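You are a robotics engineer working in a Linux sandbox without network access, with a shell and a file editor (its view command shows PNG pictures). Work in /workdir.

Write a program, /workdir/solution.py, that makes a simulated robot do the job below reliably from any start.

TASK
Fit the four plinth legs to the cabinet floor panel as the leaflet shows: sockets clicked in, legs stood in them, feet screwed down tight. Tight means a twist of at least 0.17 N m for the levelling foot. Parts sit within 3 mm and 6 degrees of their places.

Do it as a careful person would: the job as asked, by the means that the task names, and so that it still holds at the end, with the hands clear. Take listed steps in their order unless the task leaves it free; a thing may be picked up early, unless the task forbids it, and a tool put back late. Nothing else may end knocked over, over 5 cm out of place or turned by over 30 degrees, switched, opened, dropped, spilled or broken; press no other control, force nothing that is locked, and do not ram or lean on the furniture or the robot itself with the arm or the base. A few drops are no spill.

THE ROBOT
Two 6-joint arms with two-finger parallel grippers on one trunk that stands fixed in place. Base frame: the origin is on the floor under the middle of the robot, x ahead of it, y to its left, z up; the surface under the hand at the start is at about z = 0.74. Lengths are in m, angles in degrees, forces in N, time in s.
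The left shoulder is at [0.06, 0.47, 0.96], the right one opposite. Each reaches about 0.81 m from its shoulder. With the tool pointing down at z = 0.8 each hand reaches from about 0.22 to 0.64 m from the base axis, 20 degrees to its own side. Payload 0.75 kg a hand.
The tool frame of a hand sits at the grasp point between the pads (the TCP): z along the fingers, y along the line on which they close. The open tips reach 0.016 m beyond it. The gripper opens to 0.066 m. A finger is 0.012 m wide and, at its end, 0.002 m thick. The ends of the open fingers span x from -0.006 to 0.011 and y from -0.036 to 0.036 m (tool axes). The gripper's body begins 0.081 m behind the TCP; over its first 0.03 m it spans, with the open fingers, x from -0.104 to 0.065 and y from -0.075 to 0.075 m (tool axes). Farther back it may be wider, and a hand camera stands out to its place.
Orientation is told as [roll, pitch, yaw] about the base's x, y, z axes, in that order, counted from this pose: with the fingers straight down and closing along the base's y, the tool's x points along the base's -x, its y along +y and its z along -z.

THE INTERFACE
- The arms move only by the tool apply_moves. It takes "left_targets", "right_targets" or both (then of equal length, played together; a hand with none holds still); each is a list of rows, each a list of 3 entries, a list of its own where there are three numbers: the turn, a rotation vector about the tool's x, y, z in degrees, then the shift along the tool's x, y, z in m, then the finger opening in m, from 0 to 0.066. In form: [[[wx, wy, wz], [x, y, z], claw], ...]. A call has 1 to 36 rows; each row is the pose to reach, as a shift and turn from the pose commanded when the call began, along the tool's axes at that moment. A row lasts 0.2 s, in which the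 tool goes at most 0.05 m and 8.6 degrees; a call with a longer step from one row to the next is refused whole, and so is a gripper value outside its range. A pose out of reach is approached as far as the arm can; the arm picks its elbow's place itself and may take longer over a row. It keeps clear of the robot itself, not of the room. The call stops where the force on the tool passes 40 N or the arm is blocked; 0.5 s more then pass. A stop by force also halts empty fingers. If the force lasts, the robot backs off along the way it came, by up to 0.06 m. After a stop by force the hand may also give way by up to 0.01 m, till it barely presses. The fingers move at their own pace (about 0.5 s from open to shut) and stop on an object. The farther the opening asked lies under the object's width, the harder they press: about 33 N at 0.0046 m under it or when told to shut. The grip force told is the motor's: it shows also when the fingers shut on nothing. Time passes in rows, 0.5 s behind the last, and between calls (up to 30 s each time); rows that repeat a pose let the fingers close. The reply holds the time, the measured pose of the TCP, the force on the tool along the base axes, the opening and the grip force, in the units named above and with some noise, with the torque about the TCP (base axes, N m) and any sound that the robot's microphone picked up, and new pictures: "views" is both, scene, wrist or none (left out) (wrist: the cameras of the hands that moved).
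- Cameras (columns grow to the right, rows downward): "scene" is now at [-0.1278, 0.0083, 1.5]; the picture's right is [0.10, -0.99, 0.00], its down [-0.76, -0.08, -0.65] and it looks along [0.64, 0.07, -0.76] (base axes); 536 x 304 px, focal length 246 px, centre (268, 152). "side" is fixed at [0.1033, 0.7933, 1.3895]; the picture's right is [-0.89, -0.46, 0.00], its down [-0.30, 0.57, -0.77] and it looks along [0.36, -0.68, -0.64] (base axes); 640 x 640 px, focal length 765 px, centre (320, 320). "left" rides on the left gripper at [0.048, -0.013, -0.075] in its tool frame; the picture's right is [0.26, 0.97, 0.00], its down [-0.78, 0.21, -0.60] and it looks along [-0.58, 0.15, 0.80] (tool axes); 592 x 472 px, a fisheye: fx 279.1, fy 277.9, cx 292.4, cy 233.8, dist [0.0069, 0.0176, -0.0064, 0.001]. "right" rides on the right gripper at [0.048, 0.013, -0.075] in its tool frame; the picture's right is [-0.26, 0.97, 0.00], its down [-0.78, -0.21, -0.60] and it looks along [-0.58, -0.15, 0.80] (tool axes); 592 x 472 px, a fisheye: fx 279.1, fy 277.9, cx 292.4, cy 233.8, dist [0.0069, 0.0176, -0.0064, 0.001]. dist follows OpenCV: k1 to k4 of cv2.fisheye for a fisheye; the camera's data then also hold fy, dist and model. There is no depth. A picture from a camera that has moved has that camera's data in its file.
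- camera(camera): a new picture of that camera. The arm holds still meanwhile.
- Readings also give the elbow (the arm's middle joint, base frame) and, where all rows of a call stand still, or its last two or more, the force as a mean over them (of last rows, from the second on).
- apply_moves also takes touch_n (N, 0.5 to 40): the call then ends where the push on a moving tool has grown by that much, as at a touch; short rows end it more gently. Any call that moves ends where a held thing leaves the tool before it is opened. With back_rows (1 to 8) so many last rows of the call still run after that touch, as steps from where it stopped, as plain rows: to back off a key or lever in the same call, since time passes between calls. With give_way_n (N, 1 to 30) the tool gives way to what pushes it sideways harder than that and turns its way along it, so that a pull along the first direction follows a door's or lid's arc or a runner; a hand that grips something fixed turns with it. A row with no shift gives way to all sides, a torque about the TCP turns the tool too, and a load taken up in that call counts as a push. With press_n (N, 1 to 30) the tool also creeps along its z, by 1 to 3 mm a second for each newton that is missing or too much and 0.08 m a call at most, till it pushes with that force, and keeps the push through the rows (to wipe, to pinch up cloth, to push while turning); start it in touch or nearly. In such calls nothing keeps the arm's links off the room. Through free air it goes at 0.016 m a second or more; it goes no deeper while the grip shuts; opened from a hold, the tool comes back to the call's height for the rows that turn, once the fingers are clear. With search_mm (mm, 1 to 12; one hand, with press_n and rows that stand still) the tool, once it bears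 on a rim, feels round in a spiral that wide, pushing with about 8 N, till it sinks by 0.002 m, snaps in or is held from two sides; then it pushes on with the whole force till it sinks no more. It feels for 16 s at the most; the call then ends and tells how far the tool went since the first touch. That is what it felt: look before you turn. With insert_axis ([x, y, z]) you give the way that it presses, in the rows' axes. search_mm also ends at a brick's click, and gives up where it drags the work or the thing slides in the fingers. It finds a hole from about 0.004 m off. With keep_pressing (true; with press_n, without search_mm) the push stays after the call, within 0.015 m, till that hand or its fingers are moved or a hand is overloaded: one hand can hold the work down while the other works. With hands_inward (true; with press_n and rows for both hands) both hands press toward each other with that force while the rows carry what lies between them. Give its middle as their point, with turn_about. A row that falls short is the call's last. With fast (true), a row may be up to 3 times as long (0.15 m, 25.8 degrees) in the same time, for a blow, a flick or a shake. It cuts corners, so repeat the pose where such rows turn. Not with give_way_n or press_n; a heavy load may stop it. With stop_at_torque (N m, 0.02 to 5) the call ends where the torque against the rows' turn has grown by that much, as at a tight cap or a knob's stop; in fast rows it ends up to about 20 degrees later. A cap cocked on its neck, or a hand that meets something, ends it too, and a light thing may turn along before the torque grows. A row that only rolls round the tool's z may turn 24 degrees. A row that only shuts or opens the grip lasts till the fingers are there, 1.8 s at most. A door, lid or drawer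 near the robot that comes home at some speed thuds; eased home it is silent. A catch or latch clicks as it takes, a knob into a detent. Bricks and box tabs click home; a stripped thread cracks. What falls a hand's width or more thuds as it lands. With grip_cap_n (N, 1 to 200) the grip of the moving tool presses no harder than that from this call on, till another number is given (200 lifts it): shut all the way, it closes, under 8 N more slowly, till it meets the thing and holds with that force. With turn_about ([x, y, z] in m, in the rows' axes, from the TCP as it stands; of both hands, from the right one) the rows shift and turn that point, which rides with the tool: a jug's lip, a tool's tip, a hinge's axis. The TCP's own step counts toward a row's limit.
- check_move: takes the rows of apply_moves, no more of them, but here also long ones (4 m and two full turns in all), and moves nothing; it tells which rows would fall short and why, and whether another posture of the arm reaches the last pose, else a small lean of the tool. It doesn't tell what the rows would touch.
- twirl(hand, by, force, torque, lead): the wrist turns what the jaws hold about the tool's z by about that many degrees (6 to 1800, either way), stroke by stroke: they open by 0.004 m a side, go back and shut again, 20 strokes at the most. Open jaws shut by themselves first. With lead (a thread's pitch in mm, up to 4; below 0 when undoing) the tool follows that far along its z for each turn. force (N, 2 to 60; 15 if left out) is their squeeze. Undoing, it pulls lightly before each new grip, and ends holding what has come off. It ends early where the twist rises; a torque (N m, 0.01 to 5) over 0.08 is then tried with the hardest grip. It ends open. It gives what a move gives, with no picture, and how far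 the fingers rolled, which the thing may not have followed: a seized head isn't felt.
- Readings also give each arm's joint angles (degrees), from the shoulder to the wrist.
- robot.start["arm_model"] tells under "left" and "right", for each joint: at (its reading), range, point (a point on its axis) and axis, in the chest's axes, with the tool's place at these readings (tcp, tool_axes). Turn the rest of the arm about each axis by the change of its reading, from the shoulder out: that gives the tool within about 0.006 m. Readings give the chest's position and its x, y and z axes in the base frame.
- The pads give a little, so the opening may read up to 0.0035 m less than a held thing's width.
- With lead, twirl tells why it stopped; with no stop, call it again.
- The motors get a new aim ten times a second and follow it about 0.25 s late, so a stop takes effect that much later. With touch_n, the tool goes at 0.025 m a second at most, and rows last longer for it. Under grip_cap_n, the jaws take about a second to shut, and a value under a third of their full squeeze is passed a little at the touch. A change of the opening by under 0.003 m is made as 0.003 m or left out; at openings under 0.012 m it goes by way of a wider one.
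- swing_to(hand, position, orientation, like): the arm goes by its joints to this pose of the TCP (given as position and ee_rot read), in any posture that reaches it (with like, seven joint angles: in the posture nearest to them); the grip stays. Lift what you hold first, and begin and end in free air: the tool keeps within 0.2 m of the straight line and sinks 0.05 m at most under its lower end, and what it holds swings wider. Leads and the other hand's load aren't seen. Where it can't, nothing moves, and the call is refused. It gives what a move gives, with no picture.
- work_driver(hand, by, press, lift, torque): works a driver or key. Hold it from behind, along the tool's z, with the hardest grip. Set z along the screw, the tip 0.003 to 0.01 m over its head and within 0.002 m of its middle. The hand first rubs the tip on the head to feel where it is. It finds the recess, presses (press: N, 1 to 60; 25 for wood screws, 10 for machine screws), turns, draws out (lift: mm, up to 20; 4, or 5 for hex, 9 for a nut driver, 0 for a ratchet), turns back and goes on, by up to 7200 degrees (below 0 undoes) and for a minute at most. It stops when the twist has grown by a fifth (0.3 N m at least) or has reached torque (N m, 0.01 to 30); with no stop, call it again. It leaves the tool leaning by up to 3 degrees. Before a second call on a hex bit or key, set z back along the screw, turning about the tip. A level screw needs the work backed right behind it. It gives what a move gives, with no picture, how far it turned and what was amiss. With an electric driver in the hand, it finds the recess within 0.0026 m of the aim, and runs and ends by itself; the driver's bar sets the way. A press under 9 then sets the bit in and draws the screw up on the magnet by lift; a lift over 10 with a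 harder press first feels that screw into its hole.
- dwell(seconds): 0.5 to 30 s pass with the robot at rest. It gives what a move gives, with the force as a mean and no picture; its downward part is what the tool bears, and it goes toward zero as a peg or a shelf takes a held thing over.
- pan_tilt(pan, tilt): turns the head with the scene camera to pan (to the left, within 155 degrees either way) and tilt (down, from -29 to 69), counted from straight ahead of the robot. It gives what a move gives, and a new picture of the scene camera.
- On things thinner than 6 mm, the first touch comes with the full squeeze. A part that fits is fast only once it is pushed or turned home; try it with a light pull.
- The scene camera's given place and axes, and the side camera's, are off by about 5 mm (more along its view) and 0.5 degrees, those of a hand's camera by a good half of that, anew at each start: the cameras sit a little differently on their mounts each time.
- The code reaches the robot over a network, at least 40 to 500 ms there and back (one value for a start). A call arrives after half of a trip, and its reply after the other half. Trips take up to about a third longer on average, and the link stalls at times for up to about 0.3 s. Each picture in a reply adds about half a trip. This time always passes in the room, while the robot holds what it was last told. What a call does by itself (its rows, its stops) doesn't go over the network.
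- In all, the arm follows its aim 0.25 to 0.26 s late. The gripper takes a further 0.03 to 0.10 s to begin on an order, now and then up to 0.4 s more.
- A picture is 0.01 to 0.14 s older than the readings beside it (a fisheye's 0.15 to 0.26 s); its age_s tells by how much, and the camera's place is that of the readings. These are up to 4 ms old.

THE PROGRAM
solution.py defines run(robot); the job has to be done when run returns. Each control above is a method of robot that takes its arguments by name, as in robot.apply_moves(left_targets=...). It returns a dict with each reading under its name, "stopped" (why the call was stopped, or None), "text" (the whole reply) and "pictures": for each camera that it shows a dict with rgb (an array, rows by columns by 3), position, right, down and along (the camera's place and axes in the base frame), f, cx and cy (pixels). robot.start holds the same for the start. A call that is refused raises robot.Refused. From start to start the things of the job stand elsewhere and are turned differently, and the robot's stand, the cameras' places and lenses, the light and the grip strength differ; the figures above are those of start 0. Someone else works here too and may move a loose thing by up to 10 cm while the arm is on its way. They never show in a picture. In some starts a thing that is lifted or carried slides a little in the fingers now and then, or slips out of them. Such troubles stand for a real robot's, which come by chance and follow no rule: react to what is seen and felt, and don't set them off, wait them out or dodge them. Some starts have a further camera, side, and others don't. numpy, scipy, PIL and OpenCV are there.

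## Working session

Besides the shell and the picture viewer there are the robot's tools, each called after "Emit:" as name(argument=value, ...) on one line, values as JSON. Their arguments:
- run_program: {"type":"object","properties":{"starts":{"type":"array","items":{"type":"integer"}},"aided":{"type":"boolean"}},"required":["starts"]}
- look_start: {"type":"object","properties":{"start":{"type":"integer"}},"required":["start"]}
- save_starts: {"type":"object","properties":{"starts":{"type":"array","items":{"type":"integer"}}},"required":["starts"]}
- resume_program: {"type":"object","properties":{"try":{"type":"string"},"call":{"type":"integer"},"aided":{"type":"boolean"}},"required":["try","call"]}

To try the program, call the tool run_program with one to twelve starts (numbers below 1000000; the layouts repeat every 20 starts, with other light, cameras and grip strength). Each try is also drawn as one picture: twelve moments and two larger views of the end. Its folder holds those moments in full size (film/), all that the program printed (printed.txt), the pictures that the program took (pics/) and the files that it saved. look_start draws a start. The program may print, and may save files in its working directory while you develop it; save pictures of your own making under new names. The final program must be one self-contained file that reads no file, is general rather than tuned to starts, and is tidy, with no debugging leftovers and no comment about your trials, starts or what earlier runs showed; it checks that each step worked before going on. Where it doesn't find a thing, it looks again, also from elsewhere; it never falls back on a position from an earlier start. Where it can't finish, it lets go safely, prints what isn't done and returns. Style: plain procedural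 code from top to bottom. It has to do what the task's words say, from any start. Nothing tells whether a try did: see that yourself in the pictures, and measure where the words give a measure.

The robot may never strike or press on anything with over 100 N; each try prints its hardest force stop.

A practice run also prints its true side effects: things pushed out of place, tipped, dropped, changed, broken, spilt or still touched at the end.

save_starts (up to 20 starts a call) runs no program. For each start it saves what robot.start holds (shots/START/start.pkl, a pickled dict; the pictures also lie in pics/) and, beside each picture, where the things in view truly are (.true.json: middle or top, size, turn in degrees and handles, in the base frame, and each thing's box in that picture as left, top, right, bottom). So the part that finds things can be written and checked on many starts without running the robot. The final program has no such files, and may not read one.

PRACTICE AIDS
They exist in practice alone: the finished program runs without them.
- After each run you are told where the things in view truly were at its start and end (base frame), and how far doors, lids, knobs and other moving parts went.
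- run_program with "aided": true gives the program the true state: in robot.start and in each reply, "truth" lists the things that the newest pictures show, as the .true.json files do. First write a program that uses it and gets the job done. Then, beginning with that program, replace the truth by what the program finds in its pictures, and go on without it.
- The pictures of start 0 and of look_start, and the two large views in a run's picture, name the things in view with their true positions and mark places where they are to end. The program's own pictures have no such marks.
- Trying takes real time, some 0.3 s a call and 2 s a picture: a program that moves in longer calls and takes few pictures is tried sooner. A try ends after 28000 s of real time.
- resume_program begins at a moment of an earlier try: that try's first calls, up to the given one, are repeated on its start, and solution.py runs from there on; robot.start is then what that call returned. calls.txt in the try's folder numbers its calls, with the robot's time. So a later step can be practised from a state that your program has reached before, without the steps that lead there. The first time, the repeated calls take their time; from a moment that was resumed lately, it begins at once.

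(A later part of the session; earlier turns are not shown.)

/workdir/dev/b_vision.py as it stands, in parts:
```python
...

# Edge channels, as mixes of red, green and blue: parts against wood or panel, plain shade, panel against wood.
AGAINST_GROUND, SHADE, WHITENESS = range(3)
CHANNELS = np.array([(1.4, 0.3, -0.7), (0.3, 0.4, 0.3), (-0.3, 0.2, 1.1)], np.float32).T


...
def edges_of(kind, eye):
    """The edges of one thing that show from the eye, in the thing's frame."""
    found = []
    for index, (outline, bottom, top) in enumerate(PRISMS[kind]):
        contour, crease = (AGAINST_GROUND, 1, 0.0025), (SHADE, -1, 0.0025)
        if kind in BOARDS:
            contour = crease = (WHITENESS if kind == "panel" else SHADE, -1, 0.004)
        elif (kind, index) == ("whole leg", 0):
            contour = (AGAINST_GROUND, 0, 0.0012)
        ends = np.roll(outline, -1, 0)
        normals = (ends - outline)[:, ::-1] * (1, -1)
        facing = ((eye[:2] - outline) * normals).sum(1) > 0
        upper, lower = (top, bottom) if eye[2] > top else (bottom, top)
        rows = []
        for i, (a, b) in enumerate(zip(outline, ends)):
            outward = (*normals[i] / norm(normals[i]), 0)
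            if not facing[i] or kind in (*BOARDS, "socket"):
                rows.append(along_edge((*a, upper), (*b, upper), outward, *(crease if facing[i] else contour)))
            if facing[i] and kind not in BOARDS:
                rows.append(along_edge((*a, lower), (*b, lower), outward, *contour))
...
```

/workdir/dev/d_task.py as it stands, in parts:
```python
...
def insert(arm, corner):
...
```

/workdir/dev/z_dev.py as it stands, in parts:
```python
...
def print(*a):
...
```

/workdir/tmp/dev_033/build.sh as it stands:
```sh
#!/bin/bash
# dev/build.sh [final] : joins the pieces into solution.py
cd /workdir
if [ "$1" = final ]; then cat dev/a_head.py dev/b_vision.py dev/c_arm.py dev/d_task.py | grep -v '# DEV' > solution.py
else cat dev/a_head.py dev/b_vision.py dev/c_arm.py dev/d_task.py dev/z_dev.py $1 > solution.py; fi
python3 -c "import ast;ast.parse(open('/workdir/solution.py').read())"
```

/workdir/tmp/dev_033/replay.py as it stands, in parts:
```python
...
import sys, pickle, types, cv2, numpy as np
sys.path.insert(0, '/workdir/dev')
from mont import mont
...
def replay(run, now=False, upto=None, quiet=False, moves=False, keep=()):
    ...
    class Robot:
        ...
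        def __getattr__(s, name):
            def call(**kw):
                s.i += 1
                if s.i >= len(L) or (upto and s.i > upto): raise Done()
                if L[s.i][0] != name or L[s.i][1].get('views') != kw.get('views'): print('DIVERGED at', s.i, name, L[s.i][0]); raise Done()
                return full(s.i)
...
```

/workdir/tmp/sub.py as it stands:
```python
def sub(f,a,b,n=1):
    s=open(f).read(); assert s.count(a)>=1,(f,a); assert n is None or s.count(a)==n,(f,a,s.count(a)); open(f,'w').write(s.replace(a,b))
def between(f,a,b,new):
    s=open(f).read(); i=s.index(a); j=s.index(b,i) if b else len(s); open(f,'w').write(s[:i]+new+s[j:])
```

```bash
cd /workdir; python3 - <<'E'
import sys; sys.path.insert(0,'tmp')
from sub import *
f='dev/b_vision.py'
sub(f,'''# Edge channels, as mixes of red, green and blue: parts against wood or panel, plain shade, panel against wood.
AGAINST_GROUND, SHADE, WHITENESS = range(3)
CHANNELS = np.array([(1.4, 0.3, -0.7), (0.3, 0.4, 0.3), (-0.3, 0.2, 1.1)], np.float32).T
''','''# Edge channels, as mixes of red, green and blue: black parts against wood or panel, plain shade,
# panel against wood, grey legs against wood or panel.
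AGAINST_GROUND, SHADE, WHITENESS, WARMTH = range(4)
CHANNELS = np.array([(1.4, 0.3, -0.7), (0.3, 0.4, 0.3), (-0.3, 0.2, 1.1), (2.4, 0.3, -1.7)], np.float32).T
''')
sub(f,'''        elif (kind, index) == ("whole leg", 0):
            contour = (AGAINST_GROUND, 0, 0.0012)
''','''        elif (kind, index) == ("whole leg", 0):
            contour = (WARMTH, 0, 0.0012)
        elif "leg" in kind:
            contour = (WARMTH, 1, 0.0025)
''')
E
dev/build.sh; cat > dev/cmp.py <<'E'
"""python3 dev/cmp.py RUN... : replays with the present program, compares shares with the trace"""
import sys,re,io,contextlib,collections,numpy as np
sys.path.insert(0,'/workdir/dev')
import replay as R
def parse(text):
    out={}
    for l in text.split('\n'):
        m=re.match(r'\s*(\d+) [LR]  (part|held|seated|find) (\w+) .*[>\]] (\d+) (\d\.\d\d)',re.sub(r'trim.*','',l))
        if m: out[int(m[1]),m[2]+' '+m[3]]=float(m[5])
    return out
for run in sys.argv[1:]:
    buf=io.StringIO()
    with contextlib.redirect_stdout(buf): R.replay(run,now=True)
    open(f'/workdir/tmp/{run}.now','w').write(buf.getvalue())
    old,new=parse(open(f'/workdir/runs/{run}/trace.txt').read()),parse(buf.getvalue())
    by=collections.defaultdict(list)
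    for k in old:
        if k in new: by[k[1]].append((old[k],new[k]))
    print(run,[l for l in buf.getvalue().split('\n') if 'DIVERGED' in l],' '.join(f"{k}: {np.mean(v,0)[0]:.2f}/{np.min(v,0)[0]:.2f}>{np.mean(v,0)[1]:.2f}/{np.min(v,0)[1]:.2f}" for k,v in by.items() if 'leg' in k or 'find' in k))
E
(python3 dev/cmp.py 037_start52 037_start53 037_start40 037_start42 037_start44 037_start47 > tmp/o0 2>&1 & python3 dev/cmp.py 037_start49 037_start50 037_start51 037_start55 037_start57 037_start59 > tmp/o1 2>&1; wait); cat tmp/o0 tmp/o1
```

```text
037_start52 ['DIVERGED at 187 apply_moves apply_moves'] find rack: 0.88/0.84>0.93/0.90 find panel: 0.99/0.98>0.99/0.98
037_start53 ['DIVERGED at 278 apply_moves apply_moves'] find rack: 0.91/0.86>0.95/0.91 find panel: 1.00/0.98>1.00/0.98 part leg: 1.00/1.00>0.97/0.97
037_start40 ['DIVERGED at 276 apply_moves apply_moves'] find rack: 0.97/0.94>0.98/0.95 find panel: 0.99/0.98>0.99/0.98 part leg: 0.95/0.95>1.00/1.00
037_start42 ['DIVERGED at 191 apply_moves apply_moves'] find rack: 0.96/0.91>0.98/0.94 find panel: 0.99/0.98>0.99/0.98
037_start44 ['DIVERGED at 276 apply_moves apply_moves'] find rack: 0.96/0.91>0.98/0.95 find panel: 0.99/0.98>0.99/0.98 part leg: 0.96/0.96>0.99/0.99
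037_start47 ['DIVERGED at 292 apply_moves apply_moves'] find rack: 0.95/0.92>0.98/0.94 find panel: 0.99/0.97>0.99/0.97 part leg: 0.97/0.96>0.99/0.99
037_start49 ['DIVERGED at 261 apply_moves apply_moves'] find rack: 0.97/0.92>0.99/0.97 find panel: 0.99/0.98>0.99/0.98 part leg: 0.92/0.92>1.00/1.00
037_start50 ['DIVERGED at 272 apply_moves apply_moves'] find rack: 0.96/0.93>0.98/0.95 find panel: 0.99/0.98>0.99/0.98 part leg: 0.97/0.96>0.99/0.99 held leg: 0.95/0.95>0.99/0.99
037_start51 ['DIVERGED at 325 apply_moves apply_moves'] find rack: 0.94/0.85>0.97/0.86 find panel: 0.99/0.96>0.99/0.98 part leg: 0.94/0.85>0.98/0.95 held leg: 0.94/0.92>0.95/0.94 seated leg: 0.63/0.63>0.68/0.68
037_start55 ['DIVERGED at 262 apply_moves apply_moves'] find rack: 0.96/0.93>0.98/0.95 find panel: 0.99/0.98>0.99/0.98 part leg: 0.97/0.97>1.00/1.00
037_start57 ['DIVERGED at 278 apply_moves apply_moves'] find rack: 0.96/0.91>0.99/0.96 find panel: 0.99/0.97>0.99/0.97 part leg: 0.94/0.94>1.00/1.00
037_start59 ['DIVERGED at 265 apply_moves apply_moves'] find rack: 0.96/0.91>0.98/0.93 find panel: 1.00/0.97>1.00/0.97 part leg: 1.00/1.00>1.00/1.00
```

```bash
cd /workdir && ls && ls dev runs | head -100 && wc -l dev/*.py && cat dev/build.sh
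```

```text
dev
pics
runs
shots
solution.py
start0
tmp
trace.txt
dev:
a_head.py
b_vision.py
build.sh
c_arm.py
cmp.py
d_task.py
e1.py
e2.py
e3.py
e4.py
e5.py
ev.py
geo.py
harvest.py
lib0.py
mont.py
off.sh
pics.py
replay.py
t_off.py
vis0.py
x1.py
z_dev.py

runs:
003_start0
004_start0
005_start0
005_start3
005_start9
006_start13
006_start4
006_start9
007_start3
008_start3
009_start3
010_start13
010_start3
011_start13
011_start3
012_start0
012_start1
012_start13
012_start2
012_start4
012_start5
013_start13
014_start13
015_start13
016_start13
017_start13
018_start5
019_start0
020_start13
021_start13
022_start13
023_start13
024_start13
025_start13
026_start13
027_start13
028_start13
029_start13
030_start13
030_start5
031_start0
031_start1
031_start2
031_start3
031_start33
031_start4
031_start6
031_start7
031_start8
031_start9
032_start0
033_start21
033_start22
033_start24
033_start26
033_start27
033_start28
033_start29
033_start30
033_start31
033_start32
033_start34
033_start35
034_start1
034_start11
034_start12
034_start13
034_start14
034_start17
034_start2
034_start4
034_start6
034_start7
034_start8
  129 dev/a_head.py
  316 dev/b_vision.py
  186 dev/c_arm.py
   19 dev/cmp.py
  524 dev/d_task.py
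   21 dev/e1.py
   33 dev/e2.py
   21 dev/e3.py
   12 dev/e4.py
   23 dev/e5.py
   19 dev/ev.py
   25 dev/geo.py
   24 dev/harvest.py
   52 dev/lib0.py
   15 dev/mont.py
   11 dev/pics.py
   53 dev/replay.py
   31 dev/t_off.py
  105 dev/vis0.py
   51 dev/x1.py
   91 dev/z_dev.py
 1761 total
#!/bin/bash
# dev/build.sh [final] : joins the pieces into solution.py
cd /workdir
if [ "$1" = final ]; then cat dev/a_head.py dev/b_vision.py dev/c_arm.py dev/d_task.py | grep -v '# DEV' > solution.py
else cat dev/a_head.py dev/b_vision.py dev/c_arm.py dev/d_task.py dev/z_dev.py $1 > solution.py; fi
python3 -c "import ast;ast.parse(open('/workdir/solution.py').read())"
```

```bash
cd /workdir && cat dev/a_head.py dev/c_arm.py dev/z_dev.py
```

```text
"""Fit the four plinth legs to the cabinet floor panel: sockets, then legs, then feet.

Poses are 4x4 matrices in the base frame, lengths are in m and angles in degrees.
A thing's own frame has z up and x along the rack or across the panel.
"""
import math

import cv2
import numpy as np
from scipy.optimize import least_squares
from scipy.spatial import ConvexHull
from scipy.spatial.transform import Rotation

inv = np.linalg.inv
norm = np.linalg.norm


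# ---------------------------------------------------------------- poses

def pose(shift=(0, 0, 0), turn=(0, 0, 0)):
    result = np.eye(4)
    result[:3, :3] = Rotation.from_rotvec(np.array(turn, float), degrees=True).as_matrix()
    result[:3, 3] = shift
    return result


def flat(x, y, z, yaw=0.0):
    return pose((x, y, z), (0, 0, yaw))


def turn_about(point, turn):
    return pose(point, turn) @ pose(-np.asarray(point))


def carry(frame, points):
    return np.asarray(points) @ frame[:3, :3].T + frame[:3, 3]


def turn_of(frame):
    return Rotation.from_matrix(frame[:3, :3]).as_rotvec(degrees=True)


def yaw_of(frame):
    """Heading of a frame, taken from its y axis."""
    return math.degrees(math.atan2(-frame[0, 1], frame[1, 1]))


def lean_of(frame):
    return math.degrees(math.acos(min(1.0, frame[2, 2])))


def wrap(angle, period):
    return (angle + period / 2) % period - period / 2


def polygon(sides, radius, phase=0.0):
    angles = np.radians(phase + np.arange(sides) * 360 / sides)
    return radius * np.stack([np.cos(angles), np.sin(angles)], 1)


def rectangle(half_x, half_y):
    return np.array([(half_x, half_y), (-half_x, half_y), (-half_x, -half_y), (half_x, -half_y)])


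# ---------------------------------------------------------------- the kit and the robot

TABLE_Z = 0.74
PANEL_Z = TABLE_Z + 0.018
RACK_Z = TABLE_Z + 0.028
PANEL_HALF = (0.1325, 0.21)
RACK_HALF = (0.125, 0.082)
CORNER = (0.082, 0.155)
HOLES = [(sx * CORNER[0], sy * CORNER[1] + dy) for sx in (-1, 1) for sy in (-1, 1) for dy in (-0.015, 0.015)]
RACK_ROWS = {"socket": (-0.085, 0.0), "foot": (0.0, -0.022), "leg": (0.085, -0.024)}
RACK_COLUMN = 0.041
RACK_HOLES = [((RACK_ROWS[kind][0], column * RACK_COLUMN), radius) for column in (-1, 1)
              for kind, radius in (("socket", 0.021), ("foot", 0.013), ("leg", 0.0155))]
BOARDS = ("panel", "rack")

# Each kind is a list of upright prisms (outline, bottom, top) and a list of openings (outline, height).
PRISMS = {
    "panel": [(rectangle(*PANEL_HALF), -0.018, 0.0)],
    "rack": [(rectangle(*RACK_HALF), -0.028, 0.0)],
    "socket": [(polygon(48, 0.028), 0.0, 0.005), (polygon(6, 0.0215), 0.005, 0.028)],
    "leg": [(polygon(48, 0.017), 0.024, 0.105)],
    "whole leg": [(polygon(6, 0.0149), 0.0, 0.024), (polygon(48, 0.017), 0.024, 0.105)],
    "foot": [(polygon(12, 0.026), 0.0228, 0.036)],
}
OPENINGS = {
    "panel": [(polygon(16, 0.00525) + hole, 0.0) for hole in HOLES],
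    "rack": [(polygon(24, radius) + middle, 0.0) for middle, radius in RACK_HOLES],
    "socket": [(polygon(6, 0.0155), 0.028)],
    "leg": [(polygon(32, 0.0124), 0.105)],
    "whole leg": [(polygon(32, 0.0124), 0.105)],
    "foot": [],
}

HANDS = ("left", "right")
SIDE = {"left": 1, "right": -1}
DOWN = pose(turn=(0, 180, 0))
WRIST = (0.0, 0.0, -0.2)
OPEN = 0.066

# A finger in tool axes, in mm, with y counted outward from its pad.
FINGER_EDGES = [((9.1, 0, 16), (-0.7, 0, 16), (0, -1, 1)),
                ((-0.7, 0, 16), (-25, 6.8, -51.1), (-1, -1, 0)),
                ((9.1, 2.1, 16), (17.6, 20.3, -26.1), (1, 1, 0))]
FINGER_HULLS = [[(-0.7, 0, 16), (9.1, 0, 16), (-0.7, 2.1, 16), (9.1, 2.1, 16), (26, 0, -65), (26, 37, -65),
                 (-30, 8, -65), (-30, 37, -65), (-12, 0, -65)],
                [(x, y, z) for x, z in ((20, -42), (33, -48), (40, -60), (40, -85), (-30, -85), (-30, -65)) for y in (0, 38)]]

LONGEST_REACH = 0.59
OFFSET_SPREAD = (0.7, 0.8, 0.1, 1.0, 3.0, 2.0, 3.0)
WIDE, FINE = (32, 20, 12, 6, 3, 2), (14, 8, 4, 2, 2)

# For each kind, above its origin: where it is gripped and where it ends. Above the panel: where its origin
# ends up and where it stands as it begins to enter.
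GRIP_Z = {"socket": 0.024, "leg": 0.087, "foot": 0.041}
GRIP_WIDTH = {"socket": 0.036, "leg": 0.033, "foot": 0.049}
GRIP_YAWS = {"socket": (0, -60, 60), "leg": (0, -20, 20, -40, 40), "foot": (-15, 15, -45, 45)}
SYMMETRY = {"socket": 180, "leg": 60, "foot": 30}
SEAT_Z = {"socket": 0.0, "leg": 0.005, "foot": 0.088}
ENTRY_Z = {"socket": 0.011, "leg": 0.028, "foot": 0.110}
CARRY_Z = {"socket": 0.91, "leg": 0.98, "foot": 0.97}
SLIDES = [pose((x, 0, z), (0, turn, 0)) for turn in (0, -9, 9, -18, 18) for z in (0, 0.006) for x in (0, -0.005, 0.005)]
CLEAR_Z = 0.96
FOOT_TORQUE = 0.33
ASKEW = (-12, 8)
NEAREST_X = 0.24


# ---------------------------------------------------------------- moving an arm

class Stuck(Exception):
    """The job cannot go on."""


class Dropped(Stuck):
    """The held part has left the fingers."""


def make_arm(robot, hand):
    """What is known of an arm. Offsets, trim and mount correct its readings and are found from pictures."""
    start, model = robot.start, robot.start["arm_model"][hand]
    chest = pose(start["chest position"])
    return {"robot": robot, "hand": hand, "model": model, "chest": chest, "shoulder": carry(chest, model["point"][1]),
            "reading": start, "opening": OPEN, "held": None, "sounds": "", "offsets": np.zeros(7), "trim": np.zeros(3),
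            "mount": inv(read_pose(start, hand)) @ stated_pose(start["pictures"][hand])}


def read_pose(reading, hand):
    result = pose(reading[hand + "_position"])
    result[:3, :3] = Rotation.from_euler("xyz", reading[hand + "_ee_rot"], degrees=True).as_matrix() @ DOWN[:3, :3]
    return result


def offset_pose(arm, reading, offsets):
    """Where the tool is at a reading if each joint stands off by its offset."""
    model, hand = arm["model"], arm["hand"]
    true_chain = read_chain = arm["chest"]
    for point, axis, at, angle, offset in zip(model["point"], np.array(model["axis"]), model["at"],
                                              reading[hand + "_joint angles"], offsets):
        read_chain = read_chain @ turn_about(point, axis * (angle - at))
        true_chain = true_chain @ turn_about(point, axis * (angle - at + offset))
    return true_chain @ inv(read_chain) @ read_pose(reading, hand)


def trimmed(tool, trim):
    """A tool pose, leaned at the wrist about x and y and raised."""
    return pose((0, 0, trim[2])) @ turn_about(carry(tool, WRIST), (trim[0], trim[1], 0)) @ tool


def tool_pose(arm):
    return trimmed(offset_pose(arm, arm["reading"], arm["offsets"]), arm["trim"])


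def grip_width(arm):
    return arm["reading"][arm["hand"] + "_grip_width"]


def stretch(arm, tool):
    return norm(carry(tool, WRIST) - arm["shoulder"])


def raised(frame, height):
    return pose((0, 0, height)) @ frame


def within_reach(arm, tool):
    """The pose, drawn toward the shoulder at the same height as far as that is needed."""
    inward = (arm["shoulder"] - carry(tool, WRIST)) * (1, 1, 0)
    while stretch(arm, tool) > LONGEST_REACH:
        tool = pose(0.003 * inward / norm(inward)) @ tool
    return tool


def rows_to(arm, target, pace=0.035, count=1):
    tool = tool_pose(arm)
    turn = turn_of(inv(tool) @ target)
    shift = read_pose(arm["reading"], arm["hand"])[:3, :3].T @ (target[:3, 3] - tool[:3, 3])
    count = min(32, max(count, math.ceil(norm(shift) / pace), math.ceil(norm(turn) / 7.5)))
    return [[(turn * k / count).tolist(), (shift * k / count).tolist(), arm["opening"]] for k in range(1, count + 1)]


def still_rows(arm, count):
    return [[[0, 0, 0], [0, 0, 0], arm["opening"]]] * count


def play(arm, rows, views="none", **options):
    arm["reading"] = arm["robot"].apply_moves(**{arm["hand"] + "_targets": rows}, views=views, **options)
    arm["sounds"] += arm["reading"].get("heard") or ""
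    trace_move(arm, rows, options)  # DEV
    if arm["held"] and (grip_width(arm) < 0.015 or "left the tool" in arm["reading"]["text"]):
        arm["held"] = None
        raise Dropped("a part slipped out of the fingers")
    return arm["reading"]


def move(arm, target, pace=0.035, **options):
    rows = rows_to(arm, target, pace)
    return play(arm, rows + rows[-1:], **options)


def settle(arm, target, slack=0.002, tries=5):
    """Move, and make up for what the soft joints fall short, until the tool is within the slack."""
    for _ in range(tries):
        miss = inv(tool_pose(arm)) @ target
        if norm(miss[:3, 3]) < slack and norm(turn_of(miss)) < 500 * slack:
            return
        move(arm, target)


def set_opening(arm, opening):
    arm["opening"] = opening
    for _ in range(3):
        if not play(arm, still_rows(arm, 4))["stopped"]:
            return


def travel(arm, target, height):
    """Go to a pose by way of a height of the TCP that clears everything."""
    tool = tool_pose(arm)
    if tool[2, 3] < height - 0.01:
        settle(arm, within_reach(arm, raised(tool, height + 0.005 - tool[2, 3])), 0.015, 2)
    move(arm, within_reach(arm, raised(target, max(0.0, height - target[2, 3]))))
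    settle(arm, target, 0.005, 3)


def tool_at(place, height, yaw=0.0, tilt=0.0):
    """The tool over a place, its fingers leaning away from the robot by the tilt."""
    return place @ flat(0, 0, height, yaw) @ pose(turn=(0, 180 - tilt, 0))


def park(arm):
    travel(arm, tool_at(flat(0.27, SIDE[arm["hand"]] * 0.5, 0), 1.02), 1.0)


# ---------------------------------------------------------------- seeing with a hand's camera

def sight(arm):
    """A picture from the hand at rest, in which the fingers count as blocking the sight."""
    picture = play(arm, still_rows(arm, 2), views="wrist")["pictures"][arm["hand"]]
    return make_view(picture, placed(finger_hulls(grip_width(arm)), inv(arm["mount"])))


def camera_pose(arm):
    return tool_pose(arm) @ arm["mount"]


def fit_free(view, group, guess, spread, reaches):
    """The pose of a group in the camera's frame, with all six freedoms, and how well it fits."""
    x, count, share = fit_edges(view, lambda eye: group_edges(group, eye), lambda x: guess @ pose(x[:3], x[3:]),
                                spread, reaches)
    return guess @ pose(x[:3], x[3:]), count, share


def fit_standing(arm, view, group, guess, reaches, turn=2):
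    """The place of a group that stands level, the arm's trim that goes with it, and how well they fit."""
    tool = offset_pose(arm, arm["reading"], arm["offsets"])

    def place(x):
        return inv(trimmed(tool, arm["trim"] + x[3:]) @ arm["mount"]) @ guess @ flat(x[0], x[1], 0, x[2])

    x, count, share = fit_edges(view, lambda eye: group_edges(group, eye), place, (0.008, 0.008, turn, 0.6, 0.6, 0.002), reaches)
    return guess @ flat(x[0], x[1], 0, x[2]), arm["trim"] + x[3:], count, share


def fit_mount(arm, view):
    """Find how the camera sits on the hand from the outline of the open fingers."""
    stated = arm["mount"]

    def mount(x):
        return pose(x[:3]) @ stated @ pose(turn=x[3:])

    x, _, share = fit_edges(view, lambda eye: finger_edges(grip_width(arm)), lambda x: inv(mount(x)),
                            [0.003] * 3 + [0.3] * 3, (24, 16, 8, 4, 2), [])
    if share > 0.7:
        arm["mount"] = mount(x)
    say(arm, "mount", x[:3] * 1e3, x[3:], share)  # DEV
    return share > 0.7


def solve_offsets(arm, looks, panel):
    """The joint offsets and the panel's place that explain the looks, each a reading and the panel as seen."""
    def misfit(x):
        place = panel @ flat(x[7] / 100, x[8] / 100, 0, x[9])
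        errors = [x / (*OFFSET_SPREAD, 10, 10, 20)]
        for reading, seen in looks:
            error = inv(offset_pose(arm, reading, x[:7])) @ place @ inv(seen) @ inv(arm["mount"])
            errors += [error[:3, 3] / 0.0015, turn_of(error) / 0.4]
        return np.concatenate(errors)

    solved = least_squares(misfit, np.zeros(10))
    x = solved.x
    return x[:7], panel @ flat(x[7] / 100, x[8] / 100, 0, x[9]), float(np.abs(solved.fun[10:]).max())


# DEV-only helpers
import pickle as _pickle
np.set_printoptions(precision=2, suppress=True, linewidth=200)
LOG, FITS, MARK = [], [], {"calls": 0}
VERBOSE = True


class Recorder:
    def __init__(self, robot):
        self._robot, self.start, self.Refused = robot, robot.start, robot.Refused
        LOG.append(("start", {}, self._strip(robot.start)))

    def _strip(self, r):
        r = dict(r)
        if r.get("pictures"):
            r["pictures"] = {c: {k: v for k, v in p.items() if k != "rgb"} for c, p in r["pictures"].items()}
        return r

    def __getattr__(self, name):
        def call(**kw):
            r = getattr(self._robot, name)(**kw)
            MARK["calls"] += 1
            MARK["last"] = r
            if r.get("truth"):
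                MARK["truth"] = r["truth"]
            LOG.append((name, kw, self._strip(r)))
            return r
        return call


def dump_log():
    if not MARK.get("replay"):
        _pickle.dump(LOG, open("log.pkl", "wb"))


def trace_fit(view, rows, targets, weight, err, frame):
    if MARK["calls"] in MARK.get("keep", ()):
        FITS.append((MARK["calls"], view, rows, targets, weight, err, frame))


def _fmt(v):
    if isinstance(v, (float, np.floating)):
        return f"{v:.2f}"
    if isinstance(v, np.ndarray):
        if v.shape == (4, 4):
            return f"<{v[0,3]*1e3:.1f} {v[1,3]*1e3:.1f} {v[2,3]*1e3:.1f} yaw {yaw_of(v):.1f} lean {lean_of(v):.1f}>"
        return "[" + " ".join(f"{x:.1f}" for x in v) + "]"
    return str(v)


def say(arm, *what):
    print(f"{MARK['calls']:4d} {arm['hand'][0].upper() if arm else '-'}", *[_fmt(w) for w in what])


def trace_move(arm, rows, options):
    r, h = arm["reading"], arm["hand"]
    if r["stopped"] or options or MARK.get("moves"):
        t = tool_pose(arm)
        say(arm, "   move", len(rows), np.array(rows[-1][1]) * 1e3, list(options.values()) or "", "->", t[:3, 3] * 1e3, turn_of(t @ DOWN), "F", np.array(r[h + "_force"]), "g", round(grip_width(arm) * 1e3, 1), extra_text(r))


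def extra_text(r):
    return " | ".join(l.split("; the commanded")[0] for l in r["text"].split("\n") if l and not l.startswith(("left", "right", "chest", "head", "time", "stops so far")))[:260]


def say_truth(name, near):
    for t in MARK.get("truth", []):
        if name in t["name"] and norm(np.array(t["centre"][:2]) - near[:2, 3]) < 0.06:
            say(None, "   truth", t["name"], t["centre"], t["yaw"], t["tilt"], t["foot_top_z"])


_lines = []
_print = print


def print(*a):
    _lines.append(" ".join(str(x) for x in a).replace(" lean 0.0>", ">").replace(" 758.0", "").replace(" 768.0", ""))
    if MARK.get("replay"):
        _print(_lines[-1])
    else:
        open("trace.txt", "a").write(_lines[-1] + "\n")
        if not _lines[-1][:4].strip().isdigit():
            _print(_lines[-1])


def say_parts(kind):
    for t in MARK.get("truth", []):
        if kind in t["name"].replace("leg socket", "socket"):
            say(None, "   truth", t["name"], t["centre"], t["yaw"], t["tilt"])
```

```bash
cd /workdir && sed -n 1,330p dev/d_task.py
```

```text
# ---------------------------------------------------------------- finding the panel and the racks

def corner_place(corner, kind):
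    return flat(corner[0] * CORNER[0], corner[1] * CORNER[1], SEAT_Z[kind])


def rack_place(kind, column):
    return flat(RACK_ROWS[kind][0], column * RACK_COLUMN, RACK_ROWS[kind][1])


def group_of(arm, name):
    """What shows of the panel or of the arm's rack, as a list of (kind, pose)."""
    if name == "panel":
        return [("panel", np.eye(4))] + [(kind, corner_place(corner, kind)) for kind, corner in arm["fitted"]]
    return [("rack", np.eye(4))] + [(kind, rack_place(kind, column)) for kind, column in arm["stock"]]


def survey(arm, name):
    """Find the panel or the arm's rack roughly with the head camera, turning the head if need be."""
    side = SIDE[arm["hand"]] * (name == "rack")
    guess = flat(0.5, side * 0.38, PANEL_Z if name == "panel" else RACK_Z)
    for pan, tilt in ((0, 50), (25 * (side or 1), 45), (-15 * (side or 1), 55)):
        picture = arm["robot"].pan_tilt(pan=pan, tilt=tilt)["pictures"]["scene"]
        place, score, _ = search(make_view(picture), stated_pose(picture), group_of(arm, name), guess, (0.25, 0.3), 45, 0.004)
        say(arm, "survey", name, place, score)  # DEV
        if score > 0.3:
            arm[name] = place
            return
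    raise Stuck(f"the {name} is not to be seen")


def calibrate(arm):
    """Find the arm's joint offsets by looking at the panel from several poses."""
    side, looks, group = SIDE[arm["hand"]], [], group_of(arm, "panel")
    poses = ((-0.09, 0.13, 0.19, 0, 0), (-0.08, 0.15, 0.14, -40, 0), (-0.06, 0.13, 0.13, -10, 20),
             (-0.08, 0.13, 0.09, 0, 0), (-0.09, 0.13, 0.13, 30, 0))
    for attempt in range(4):
        survey(arm, "panel")
        looks = []
        for x, y, height, yaw, tilt in poses:
            target = tool_at(arm["panel"] @ flat(x - 0.015 * attempt, side * y, 0), height, side * yaw, tilt)
            travel(arm, within_reach(arm, target), 0.0 if looks else CLEAR_Z)
            view = sight(arm)
            if not looks and not fit_mount(arm, view):
                break
            camera, guess = camera_pose(arm), arm["panel"]
            if not looks:
                guess = search(view, camera, group, guess, (0.13, 0.13), 15, 0.004)[0]
            seen, _, share = fit_free(view, group, inv(camera) @ guess, [0.015] * 3 + [4] * 3, WIDE)
            say(arm, "cal", share)  # DEV
            if share < 0.85:
                break
            looks.append((arm["reading"], seen))
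            offsets, panel, worst = solve_offsets(arm, looks, arm["panel"])
            say(arm, "cal", offsets, panel, worst)  # DEV
            if worst > 2.5:
                break
            arm["offsets"], arm["panel"] = offsets, panel
        else:
            return
        park(arm)
    raise Stuck("the hand's camera does not make out the panel")


def find(arm, name, view, wide=False):
    """Update the place of the panel or of the rack from a view; tells whether it was found."""
    group, guess = group_of(arm, name), arm[name]
    if wide:
        guess, score, seen = search(view, camera_pose(arm), group, guess, (0.13, 0.13), 25)
        say(arm, " search", name, guess, score, seen)  # DEV
    fits = []
    for reaches in (FINE, WIDE):
        fits.append(fit_standing(arm, view, group, guess, reaches))
        if fits[-1][3] > 0.9:
            break
    place, trim, count, share = max(fits, key=lambda fit: fit[3])
    found = share > (0.65 if len(group) > 5 else 0.75)
    say(arm, " find", name, place, count, share, len(fits), "trim", trim * (1, 1, 1e3), "" if found else "FAILED")  # DEV
    if found:
        arm[name], arm["trim"] = place, trim
    return found


def overlook(arm, name, spot):
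    """Find the panel or the rack from above a spot on it; failing that, from other poses and with the head camera."""
    side = SIDE[arm["hand"]]
    for attempt, (x, y, yaw) in enumerate(((0, 0, 0), (-0.06, 0.06, -15), (-0.03, -0.05, 10), (0, 0, 0), (-0.06, 0.04, 0))):
        if attempt == 3:
            park(arm)
            survey(arm, name)
        above = flat(*carry(arm[name], spot)[:2] + (x, side * y), 0)
        travel(arm, within_reach(arm, tool_at(above, 0.99, side * yaw, 15 * bool(arm["held"]))), CLEAR_Z)
        view = look(arm)
        if name == "panel" and find(arm, name, view) or find(arm, name, view, wide=True):
            return
    raise Stuck(f"the {name} is not to be found")


def fit_part(view, kind, guess, spread, spins=(0,), shape=None):
    """The pose of one part in the camera's frame, free to shift and to turn about the place of the grip."""
    middle = pose((0, 0, GRIP_Z[kind]))
    fits = [fit_free(view, [(shape or kind, inv(middle))], guess @ flat(0, 0, 0, spin) @ middle, spread, FINE)
            for spin in spins]
    seen, count, share = max(fits, key=lambda fit: fit[2])
    return seen @ inv(middle), count, share


def look(arm):
    """A view from the hand. It also shows how a held part sits in the fingers, which then blocks the sight too."""
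    view = sight(arm)
    if not arm["held"]:
        return view
    kind, grip = arm["held"]
    shape, spins = ("whole leg", (0, -20, 20)) if kind == "leg" else (kind, (0,))
    spread = (0.002, 0.002, 0.002, 1.5, 1.5, {"socket": 1.0, "leg": 6.0, "foot": 4.0}[kind])
    fits = []
    for slide in SLIDES:
        fits.append(fit_part(view, kind, inv(arm["mount"]) @ slide @ grip, spread, spins, shape))
        if fits[-1][2] > 0.8:
            break
    seen, count, share = max(fits, key=lambda fit: fit[2])
    change = arm["mount"] @ seen @ inv(grip)  # DEV
    say(arm, " held", kind, change[:3, 3] * 1e3, turn_of(change), count, share, len(fits), round(grip_width(arm) * 1e3, 1), "" if share > 0.6 else "FAILED")  # DEV
    if share < 0.6:
        raise Stuck(f"the {kind} does not sit right in the fingers")
    arm["held"] = kind, arm["mount"] @ seen
    return dict(view, blockers=view["blockers"] + placed(OUTER_HULLS[shape], seen))


# ---------------------------------------------------------------- taking a part

def overreach(arm, tool):
    return max(0.0, stretch(arm, tool) - LONGEST_REACH)


def best_spin(arm, kind, seat, grip):
    """Of the turns of a part that fit its seat alike, the handiest one, after its cost."""
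    options = []
    for spin in range(-180, 180, SYMMETRY[kind]):
        tool = raised(seat, ENTRY_Z[kind] - SEAT_Z[kind] + 0.02) @ flat(0, 0, 0, spin) @ grip
        if abs(yaw_of(tool)) <= 90:
            options.append((abs(yaw_of(tool)) / 5 + 1e4 * overreach(arm, tool), spin))
    return min(options)


def plan_grip(arm, kind, part, seat):
    """The most upright grip that reaches both places, as the tool's pose in the part's frame."""
    options = []
    for tilt in range(20 if kind == "leg" else 0, 55, 5):
        for yaw in GRIP_YAWS[kind]:
            grip = tool_at(np.eye(4), GRIP_Z[kind], yaw, tilt)
            cost = tilt + abs(yaw_of(part @ grip)) / 10 + 1e4 * overreach(arm, raised(part, 0.05) @ grip)
            options.append((cost + best_spin(arm, kind, seat, grip)[0], grip))
    return min(options, key=lambda option: option[0])[1]


def find_in_rack(arm, view, kind, guess):
    """The place of one part, which sits loosely in the rack; None if it does not show there."""
    spins = {"socket": (0, -20, 20), "leg": (0,), "foot": (0, -10, 10)}[kind]
    fits = [fit_standing(arm, view, [(kind, np.eye(4))], guess @ flat(0, 0, 0, spin), FINE, 6) for spin in spins]
    place, trim, count, share = max(fits, key=lambda fit: fit[3])
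    say(arm, " part", kind, inv(guess) @ place, count, share, "" if share > 0.7 else "FAILED")  # DEV
    if share < 0.7:
        return None
    arm["trim"] = trim
    return flat(*place[:3, 3], yaw_of(guess) + wrap(yaw_of(place) - yaw_of(guess), min(60, SYMMETRY[kind])))


def lift(arm, heights):
    """Raise the tool in steps, each of which makes up for the sideways drift of the last."""
    start = tool_pose(arm)
    for height in heights:
        move(arm, within_reach(arm, raised(start, height)))


def grasp(arm, kind, part, grip):
    """Close on a part from just above it; tells whether the fingers hold it."""
    settle(arm, part @ grip @ pose((0, 0, -0.012)), 0.003, 3)
    settle(arm, part @ grip, 0.0015, 4)
    set_opening(arm, 0.0)
    held = inv(tool_pose(arm)) @ part
    say(arm, " grasped", (grip @ held)[:3, 3] * 1e3, turn_of(held @ grip), grip_width(arm) * 1e3)  # DEV
    if abs(grip_width(arm) - GRIP_WIDTH[kind]) > 0.003:
        let_go(arm)
        return False
    held[1, 3] -= carry(held, (0, 0, GRIP_Z[kind]))[1]
    arm["held"] = kind, held
    return True


def let_go(arm):
    arm["held"] = None
    tool = tool_pose(arm)
    set_opening(arm, OPEN)
    for back in (0.012, 0.03, 0.06):
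        move(arm, within_reach(arm, tool @ pose((0, 0, -back))))


def take(arm, kind, corner):
    """Take a part of this kind from the rack, gripped so that it can be fitted at the corner."""
    column = min((column for other, column in arm["stock"] if other == kind), key=lambda c: c * SIDE[arm["hand"]])
    slot, seat = rack_place(kind, column), arm["panel"] @ corner_place(corner, kind)
    for _ in range(4):
        overlook(arm, "rack", (slot[0, 3] / 2 - 0.03, 0, 0))
        part = arm["rack"] @ slot
        for back in (0.07, 0.04):
            grip = plan_grip(arm, kind, part, seat)
            settle(arm, within_reach(arm, part @ grip @ pose((0, 0, -back))), 0.004, 3)
            view = sight(arm)
            if back > 0.05 and find(arm, "rack", view):
                part = arm["rack"] @ slot
            part = find_in_rack(arm, view, kind, part)
            if part is None:
                break
        say(arm, "take", kind, column, corner, turn_of(grip @ DOWN))  # DEV
        if part is not None and grasp(arm, kind, part, grip):
            arm["slot"] = kind, column
            arm["stock"].remove(arm["slot"])
            lift(arm, (0.012, 0.026, 0.05))
            return
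    raise Stuck(f"no {kind} could be taken from the rack")


# ---------------------------------------------------------------- fitting a part

def part_pose(arm):
    return tool_pose(arm) @ arm["held"][1]


def seat_pose(arm, corner):
    kind, grip = arm["held"]
    seat = arm["panel"] @ corner_place(corner, kind)
    return seat @ flat(0, 0, 0, best_spin(arm, kind, seat, inv(grip))[1])


def over_seat(arm, seat, gap):
    """The tool's pose with the held part upright over its seat, a gap short of entering."""
    kind, grip = arm["held"]
    return raised(seat, ENTRY_Z[kind] - SEAT_Z[kind] + gap) @ inv(grip)


def gap_left(arm, seat):
    """How far the held part still is from entering its seat; below zero once it is in."""
    kind = arm["held"][0]
    return part_pose(arm)[2, 3] - seat[2, 3] + SEAT_Z[kind] - ENTRY_Z[kind]


def push(arm, force, rows, **options):
    """Push the held part along its own axis."""
    axis = -arm["held"][1][:3, 2]
    return play(arm, still_rows(arm, rows), press_n=force, insert_axis=axis.round(3).tolist(), **options)


def line_up(arm, corner):
    """Bring the held part just over its seat, which is returned; None if the panel is not where it was."""
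    kind = arm["held"][0]
    ahead = pose((-0.04 if kind == "socket" else 0.0, 0, 0))
    travel(arm, within_reach(arm, over_seat(arm, seat_pose(arm, corner), 0.035) @ ahead), CARRY_Z[kind])
    if not find(arm, "panel", look(arm)):
        return None
    settle(arm, over_seat(arm, seat_pose(arm, corner), 0.014), 0.002, 4)
    if not find(arm, "panel", look(arm)):
        return None
    return seat_pose(arm, corner)


def enter(arm, seat):
    """Lower the held part into its seat, feeling for it if need be; tells whether it went in."""
    for gap in (0.014, 0.01, 0.007, 0.005, 0.003, 0.001, -0.001):
        if gap_left(arm, seat) > gap - 0.001:
            move(arm, over_seat(arm, seat, gap))
    say(arm, "  at", inv(seat) @ part_pose(arm))  # DEV
    push(arm, 7, 8)
    say(arm, "  gap", gap_left(arm, seat) * 1e3, inv(seat) @ part_pose(arm))  # DEV
    if gap_left(arm, seat) > -0.007:
        push(arm, 10, 10, search_mm=4)
        say(arm, "  gap", gap_left(arm, seat) * 1e3, inv(seat) @ part_pose(arm))  # DEV
    return gap_left(arm, seat) < -0.007


def click_in(arm):
    """Press a socket till it clicks and ease off again; tells whether it did."""
    for force in (20, 26, 30, 34):
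        if "snap" not in arm["sounds"]:
            push(arm, force, 10)
    push(arm, 5, 10)
    return "snap" in arm["sounds"]


def insert(arm, corner):
    kind, arm["sounds"] = arm["held"][0], ""
    for _ in range(5):
        seat = line_up(arm, corner)
        if seat is None:
            overlook(arm, "panel", (-0.08, corner[1] * 0.12, 0))
        elif enter(arm, seat) and (kind != "socket" or click_in(arm)):
            return
        else:
            lift(arm, (0.01, 0.02, 0.035))
    raise Stuck(f"the {kind} does not go in")


def screw_down(arm, foot):
    """Turn a foot down stroke by stroke, with the open hand centred on it anew each time; tells whether it is tight."""
    tight = 0
    for _ in range(24):
        settle(arm, tool_at(flat(*foot[:3, 3]), 0.034, 45 + wrap(yaw_of(foot), 30)), 0.003, 3)
        view, camera = sight(arm), camera_pose(arm)
        seen, _, share = fit_part(view, "foot", inv(camera) @ flat(*foot[:3, 3], yaw_of(foot)),
                                  (0.003, 0.003, 0.003, 0.5, 0.5, 6), (0, 10, 20))
        if share < 0.6:
            return False
        foot = camera @ seen
        settle(arm, tool_at(flat(*foot[:3, 3]), 0.034, 45 + wrap(yaw_of(foot), 30)), 0.001, 3)
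        reply = arm["reading"] = arm["robot"].twirl(hand=arm["hand"], by=140, lead=3, torque=FOOT_TORQUE)
        say(arm, "  twirl", foot, share, (inv(flat(*foot[:3, 3])) @ tool_pose(arm))[:3, 3] * 1e3, extra_text(reply))  # DEV
        tight = tight + 1 if "torque asked" in reply["text"] else 0
        if tight == 2:
            return True
    return False


def seated(arm, kind, corner):
    """Look whether a part stands upright at its place on the panel; from two poses before saying no."""
    for attempt in range(2):
        if attempt:
            overlook(arm, "panel", corner_place(corner, kind)[:3, 3] - (0.04, 0, 0))
        view = sight(arm)
```

```bash
cd /workdir && sed -n 330,530p dev/d_task.py
```

```text
        view = sight(arm)
        if not find(arm, "panel", view):
            continue
        base = inv(camera_pose(arm)) @ arm["panel"] @ corner_place(corner, "socket")
        fits = [fit_free(view, [(kind, flat(0, 0, SEAT_Z[kind], spin))], base, (0.0007, 0.0007, 0.003, 1, 1, 5), FINE)
                for spin in ((0, 10, 20) if kind == "foot" else (0,))]
        seen, count, share = max(fits, key=lambda fit: fit[2])
        error = inv(base) @ seen
        good = share > (0.45 if kind == "leg" else 0.6) and -0.005 < error[2, 3] < 0.003 and lean_of(error) < 4
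        say(arm, " seated", kind, error, count, share, "" if good else "FAILED")  # DEV
        say_truth(kind if kind != "leg" else "plinth", arm["panel"] @ corner_place(corner, kind))  # DEV
        if good:
            return True
    return False


def fit(arm, kind, corner):
    for _ in range(4):
        try:
            take(arm, kind, corner)
            insert(arm, corner)
            break
        except Dropped:
            say(arm, "DROPPED", kind, tool_pose(arm))  # DEV
            let_go(arm)
            say_parts(kind)  # DEV
            arm["stock"].append(arm["slot"])
    else:
        raise Stuck(f"the {kind} keeps slipping out of the fingers")
    done = True
    if kind == "foot":
        foot, arm["held"] = part_pose(arm), None
        set_opening(arm, OPEN)
        done = screw_down(arm, foot)
    elif kind == "leg":
        push(arm, 10, 10)
        push(arm, 6, 5)
    let_go(arm)
    arm["fitted"].append((kind, corner))
    if not (seated(arm, kind, corner) and done):
        arm["fitted"].pop()
        raise Stuck(f"the {kind} is not home")


# ---------------------------------------------------------------- moving the panel

def outline_of(frame, half):
    return carry(frame, np.c_[rectangle(*half), np.zeros(4)])[:, :2]


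def rack_gap(arm, panel):
    """How far the panel keeps from the arm's rack."""
    gaps = []
    for first, first_half, second, second_half in ((panel, PANEL_HALF, arm["rack"], RACK_HALF),
                                                   (arm["rack"], RACK_HALF, panel, PANEL_HALF)):
        corners = outline_of(inv(first) @ second, second_half)
        gaps += [*corners.min(0) - first_half, *-corners.max(0) - first_half]
    return max(gaps)


def screwing_pose(arm, panel):
    return tool_at(panel @ corner_place((1, SIDE[arm["hand"]]), "foot"), GRIP_Z["foot"] + 0.045)


def partway(shift, part):
    return pose(part * shift[:3, 3], part * turn_of(shift))


def plan_pull(arms):
    """The least shift of the panel, in its own frame, that sets it askew with its far corners within easy reach."""
    def cost(shift):
        end = arms[0]["panel"] @ shift
        total = norm(shift[:2, 3]) + abs(yaw_of(shift)) * 0.003
        total += 0.04 * max(0.0, min(yaw_of(end) - ASKEW[0], ASKEW[1] - yaw_of(end)))
        total += 5 * max(0.0, NEAREST_X - outline_of(end, PANEL_HALF)[:, 0].min())
        for arm in arms:
            gap = min(rack_gap(arm, arm["panel"] @ partway(shift, part)) for part in (0.5, 1))
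            total += 20 * max(0.0, stretch(arm, screwing_pose(arm, arm["panel"] @ shift)) + 0.012 - LONGEST_REACH)
            total += 20 * max(0.0, 0.015 - gap)
        return total

    return min((flat(x, y, 0, yaw) for x in np.arange(0, -0.22, -0.01) for y in np.arange(-0.07, 0.071, 0.01)
                for yaw in range(-24, 13, 2)), key=cost)


def move_both(arms, targets, pace):
    count = max(len(rows_to(arm, target, pace)) for arm, target in zip(arms, targets))
    rows = {arm["hand"] + "_targets": rows_to(arm, target, pace, count) for arm, target in zip(arms, targets)}
    reading = arms[0]["robot"].apply_moves(views="none", **rows)
    for arm in arms:
        arm["reading"] = reading
        trace_move(arm, rows[arm["hand"] + "_targets"], {})  # DEV


def hover_hook(arm, hook):
    """Bring the shut fingers just over a near socket."""
    for _ in range(3):
        overlook(arm, "panel", hook[:3, 3])
        settle(arm, within_reach(arm, raised(arm["panel"] @ hook, 0.05)), 0.005)
        if find(arm, "panel", sight(arm)):
            set_opening(arm, 0.0)
            settle(arm, raised(arm["panel"] @ hook, 0.02), 0.002)
            return
    raise Stuck("the panel is not to be found")


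def pull_panel(arms):
    """Draw the panel nearer, with the shut fingers of each hand in a near socket."""
    hooks = [tool_at(corner_place((-1, SIDE[arm["hand"]]), "socket"), 0.034) @ pose((-0.003, 0, 0)) for arm in arms]
    for arm, hook in zip(arms, hooks):
        hover_hook(arm, hook)
        settle(arm, arm["panel"] @ hook, 0.003, 3)
    shift = plan_pull(arms)
    say(None, "pull", shift)  # DEV
    steps = 3 + int((norm(shift[:3, 3]) + abs(yaw_of(shift)) * 0.003) / 0.015)
    for part in (*np.linspace(0, 1, steps)[1:], 1.0):
        move_both(arms, [arm["panel"] @ partway(shift, part) @ hook for arm, hook in zip(arms, hooks)], 0.006)
    ends = [pose((0.004, 0, 0)) @ tool_pose(arm) for arm in arms]
    for height in (0.004, 0.01, 0.02, 0.07):
        move_both(arms, [raised(end, height) for end in ends], 0.02)
    for arm in arms:
        arm["panel"] = arm["panel"] @ shift
        set_opening(arm, OPEN)
        if not seated(arm, "socket", (-1, SIDE[arm["hand"]])):
            raise Stuck("a socket came loose")
        say(arm, " stretch", stretch(arm, screwing_pose(arm, arm["panel"])) * 1e3, "gap", rack_gap(arm, arm["panel"]) * 1e3)  # DEV
        park(arm)


def plan_push(arms):
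    """The shift of the panel, in its own frame, that brings its middle nearest to where it was at first."""
    home = (inv(arms[0]["panel"]) @ arms[0]["home"])[:2, 3]

    def cost(shift):
        gap = min(rack_gap(arm, arm["panel"] @ partway(shift, part)) for arm in arms for part in (0.5, 1))
        return norm(shift[:2, 3] - home) + 5 * max(0.0, 0.015 - gap)

    return min((flat(x, x * slope, 0) for x in np.arange(0, 0.22, 0.005) for slope in np.linspace(-0.6, 0.6, 13)), key=cost)


def push_panel_back(arms):
    """Undo the pull, with the open fingers of the first hand against the panel's near edge."""
    arm, other = arms
    overlook(arm, "panel", (-0.1, 0.05, 0))
    for _ in range(3):
        shift, before = plan_push(arms), arm["panel"]
        say(arm, "push back", shift)  # DEV
        if shift[0, 3] < 0.02:
            return
        pusher = tool_at(flat(-PANEL_HALF[0] - 0.006, -PANEL_HALF[0] * shift[1, 3] / shift[0, 3], 0), 0.004)
        start = before @ flat(-0.014, 0, 0) @ pusher
        travel(arm, raised(start, 0.04), CLEAR_Z)
        settle(arm, start, 0.002)
        if tool_pose(arm)[2, 3] > start[2, 3] + 0.005:
            return
        for part in (*np.linspace(0, 1, 3 + int(shift[0, 3] / 0.015))[1:], 1.0):
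            if move(arm, before @ partway(shift, part) @ pusher, 0.006)["stopped"]:
                break
        arm["panel"] = before @ shift
        move(arm, pose((-0.02, 0, 0.01)) @ tool_pose(arm))
        overlook(arm, "panel", (-0.1, 0.05, 0))
        other["panel"] = other["panel"] @ inv(before) @ arm["panel"]


# ---------------------------------------------------------------- the job

def run(robot):
    robot = Recorder(robot)  # DEV
    fitted = []
    arms = [dict(make_arm(robot, hand), fitted=fitted, stock=[(kind, column) for kind in RACK_ROWS for column in (-1, 1)])
            for hand in HANDS]
    try:
        for arm in arms:
            park(arm)
        for arm in arms:
            survey(arm, "rack")
            calibrate(arm)
            arm["home"] = arm["panel"]
            park(arm)
        for kind, row in (("socket", -1), ("socket", 1), ("leg", 1), ("leg", -1), ("foot", 1), ("foot", -1)):
            if (kind, row) == ("socket", 1):
                pull_panel(arms)
            for arm in arms:
                fit(arm, kind, (row, SIDE[arm["hand"]]))
                park(arm)
        push_panel_back(arms)
        park(arms[0])
        print("Done: four legs are fitted.")
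    except (Stuck, robot.Refused) as trouble:
        print("Not done:", trouble, MARK["calls"], len(fitted))
        for arm in arms:  # DEV
            arm["held"] = None  # DEV
            sight(arm)  # DEV
    finally:  # DEV
        dump_log()  # DEV
```

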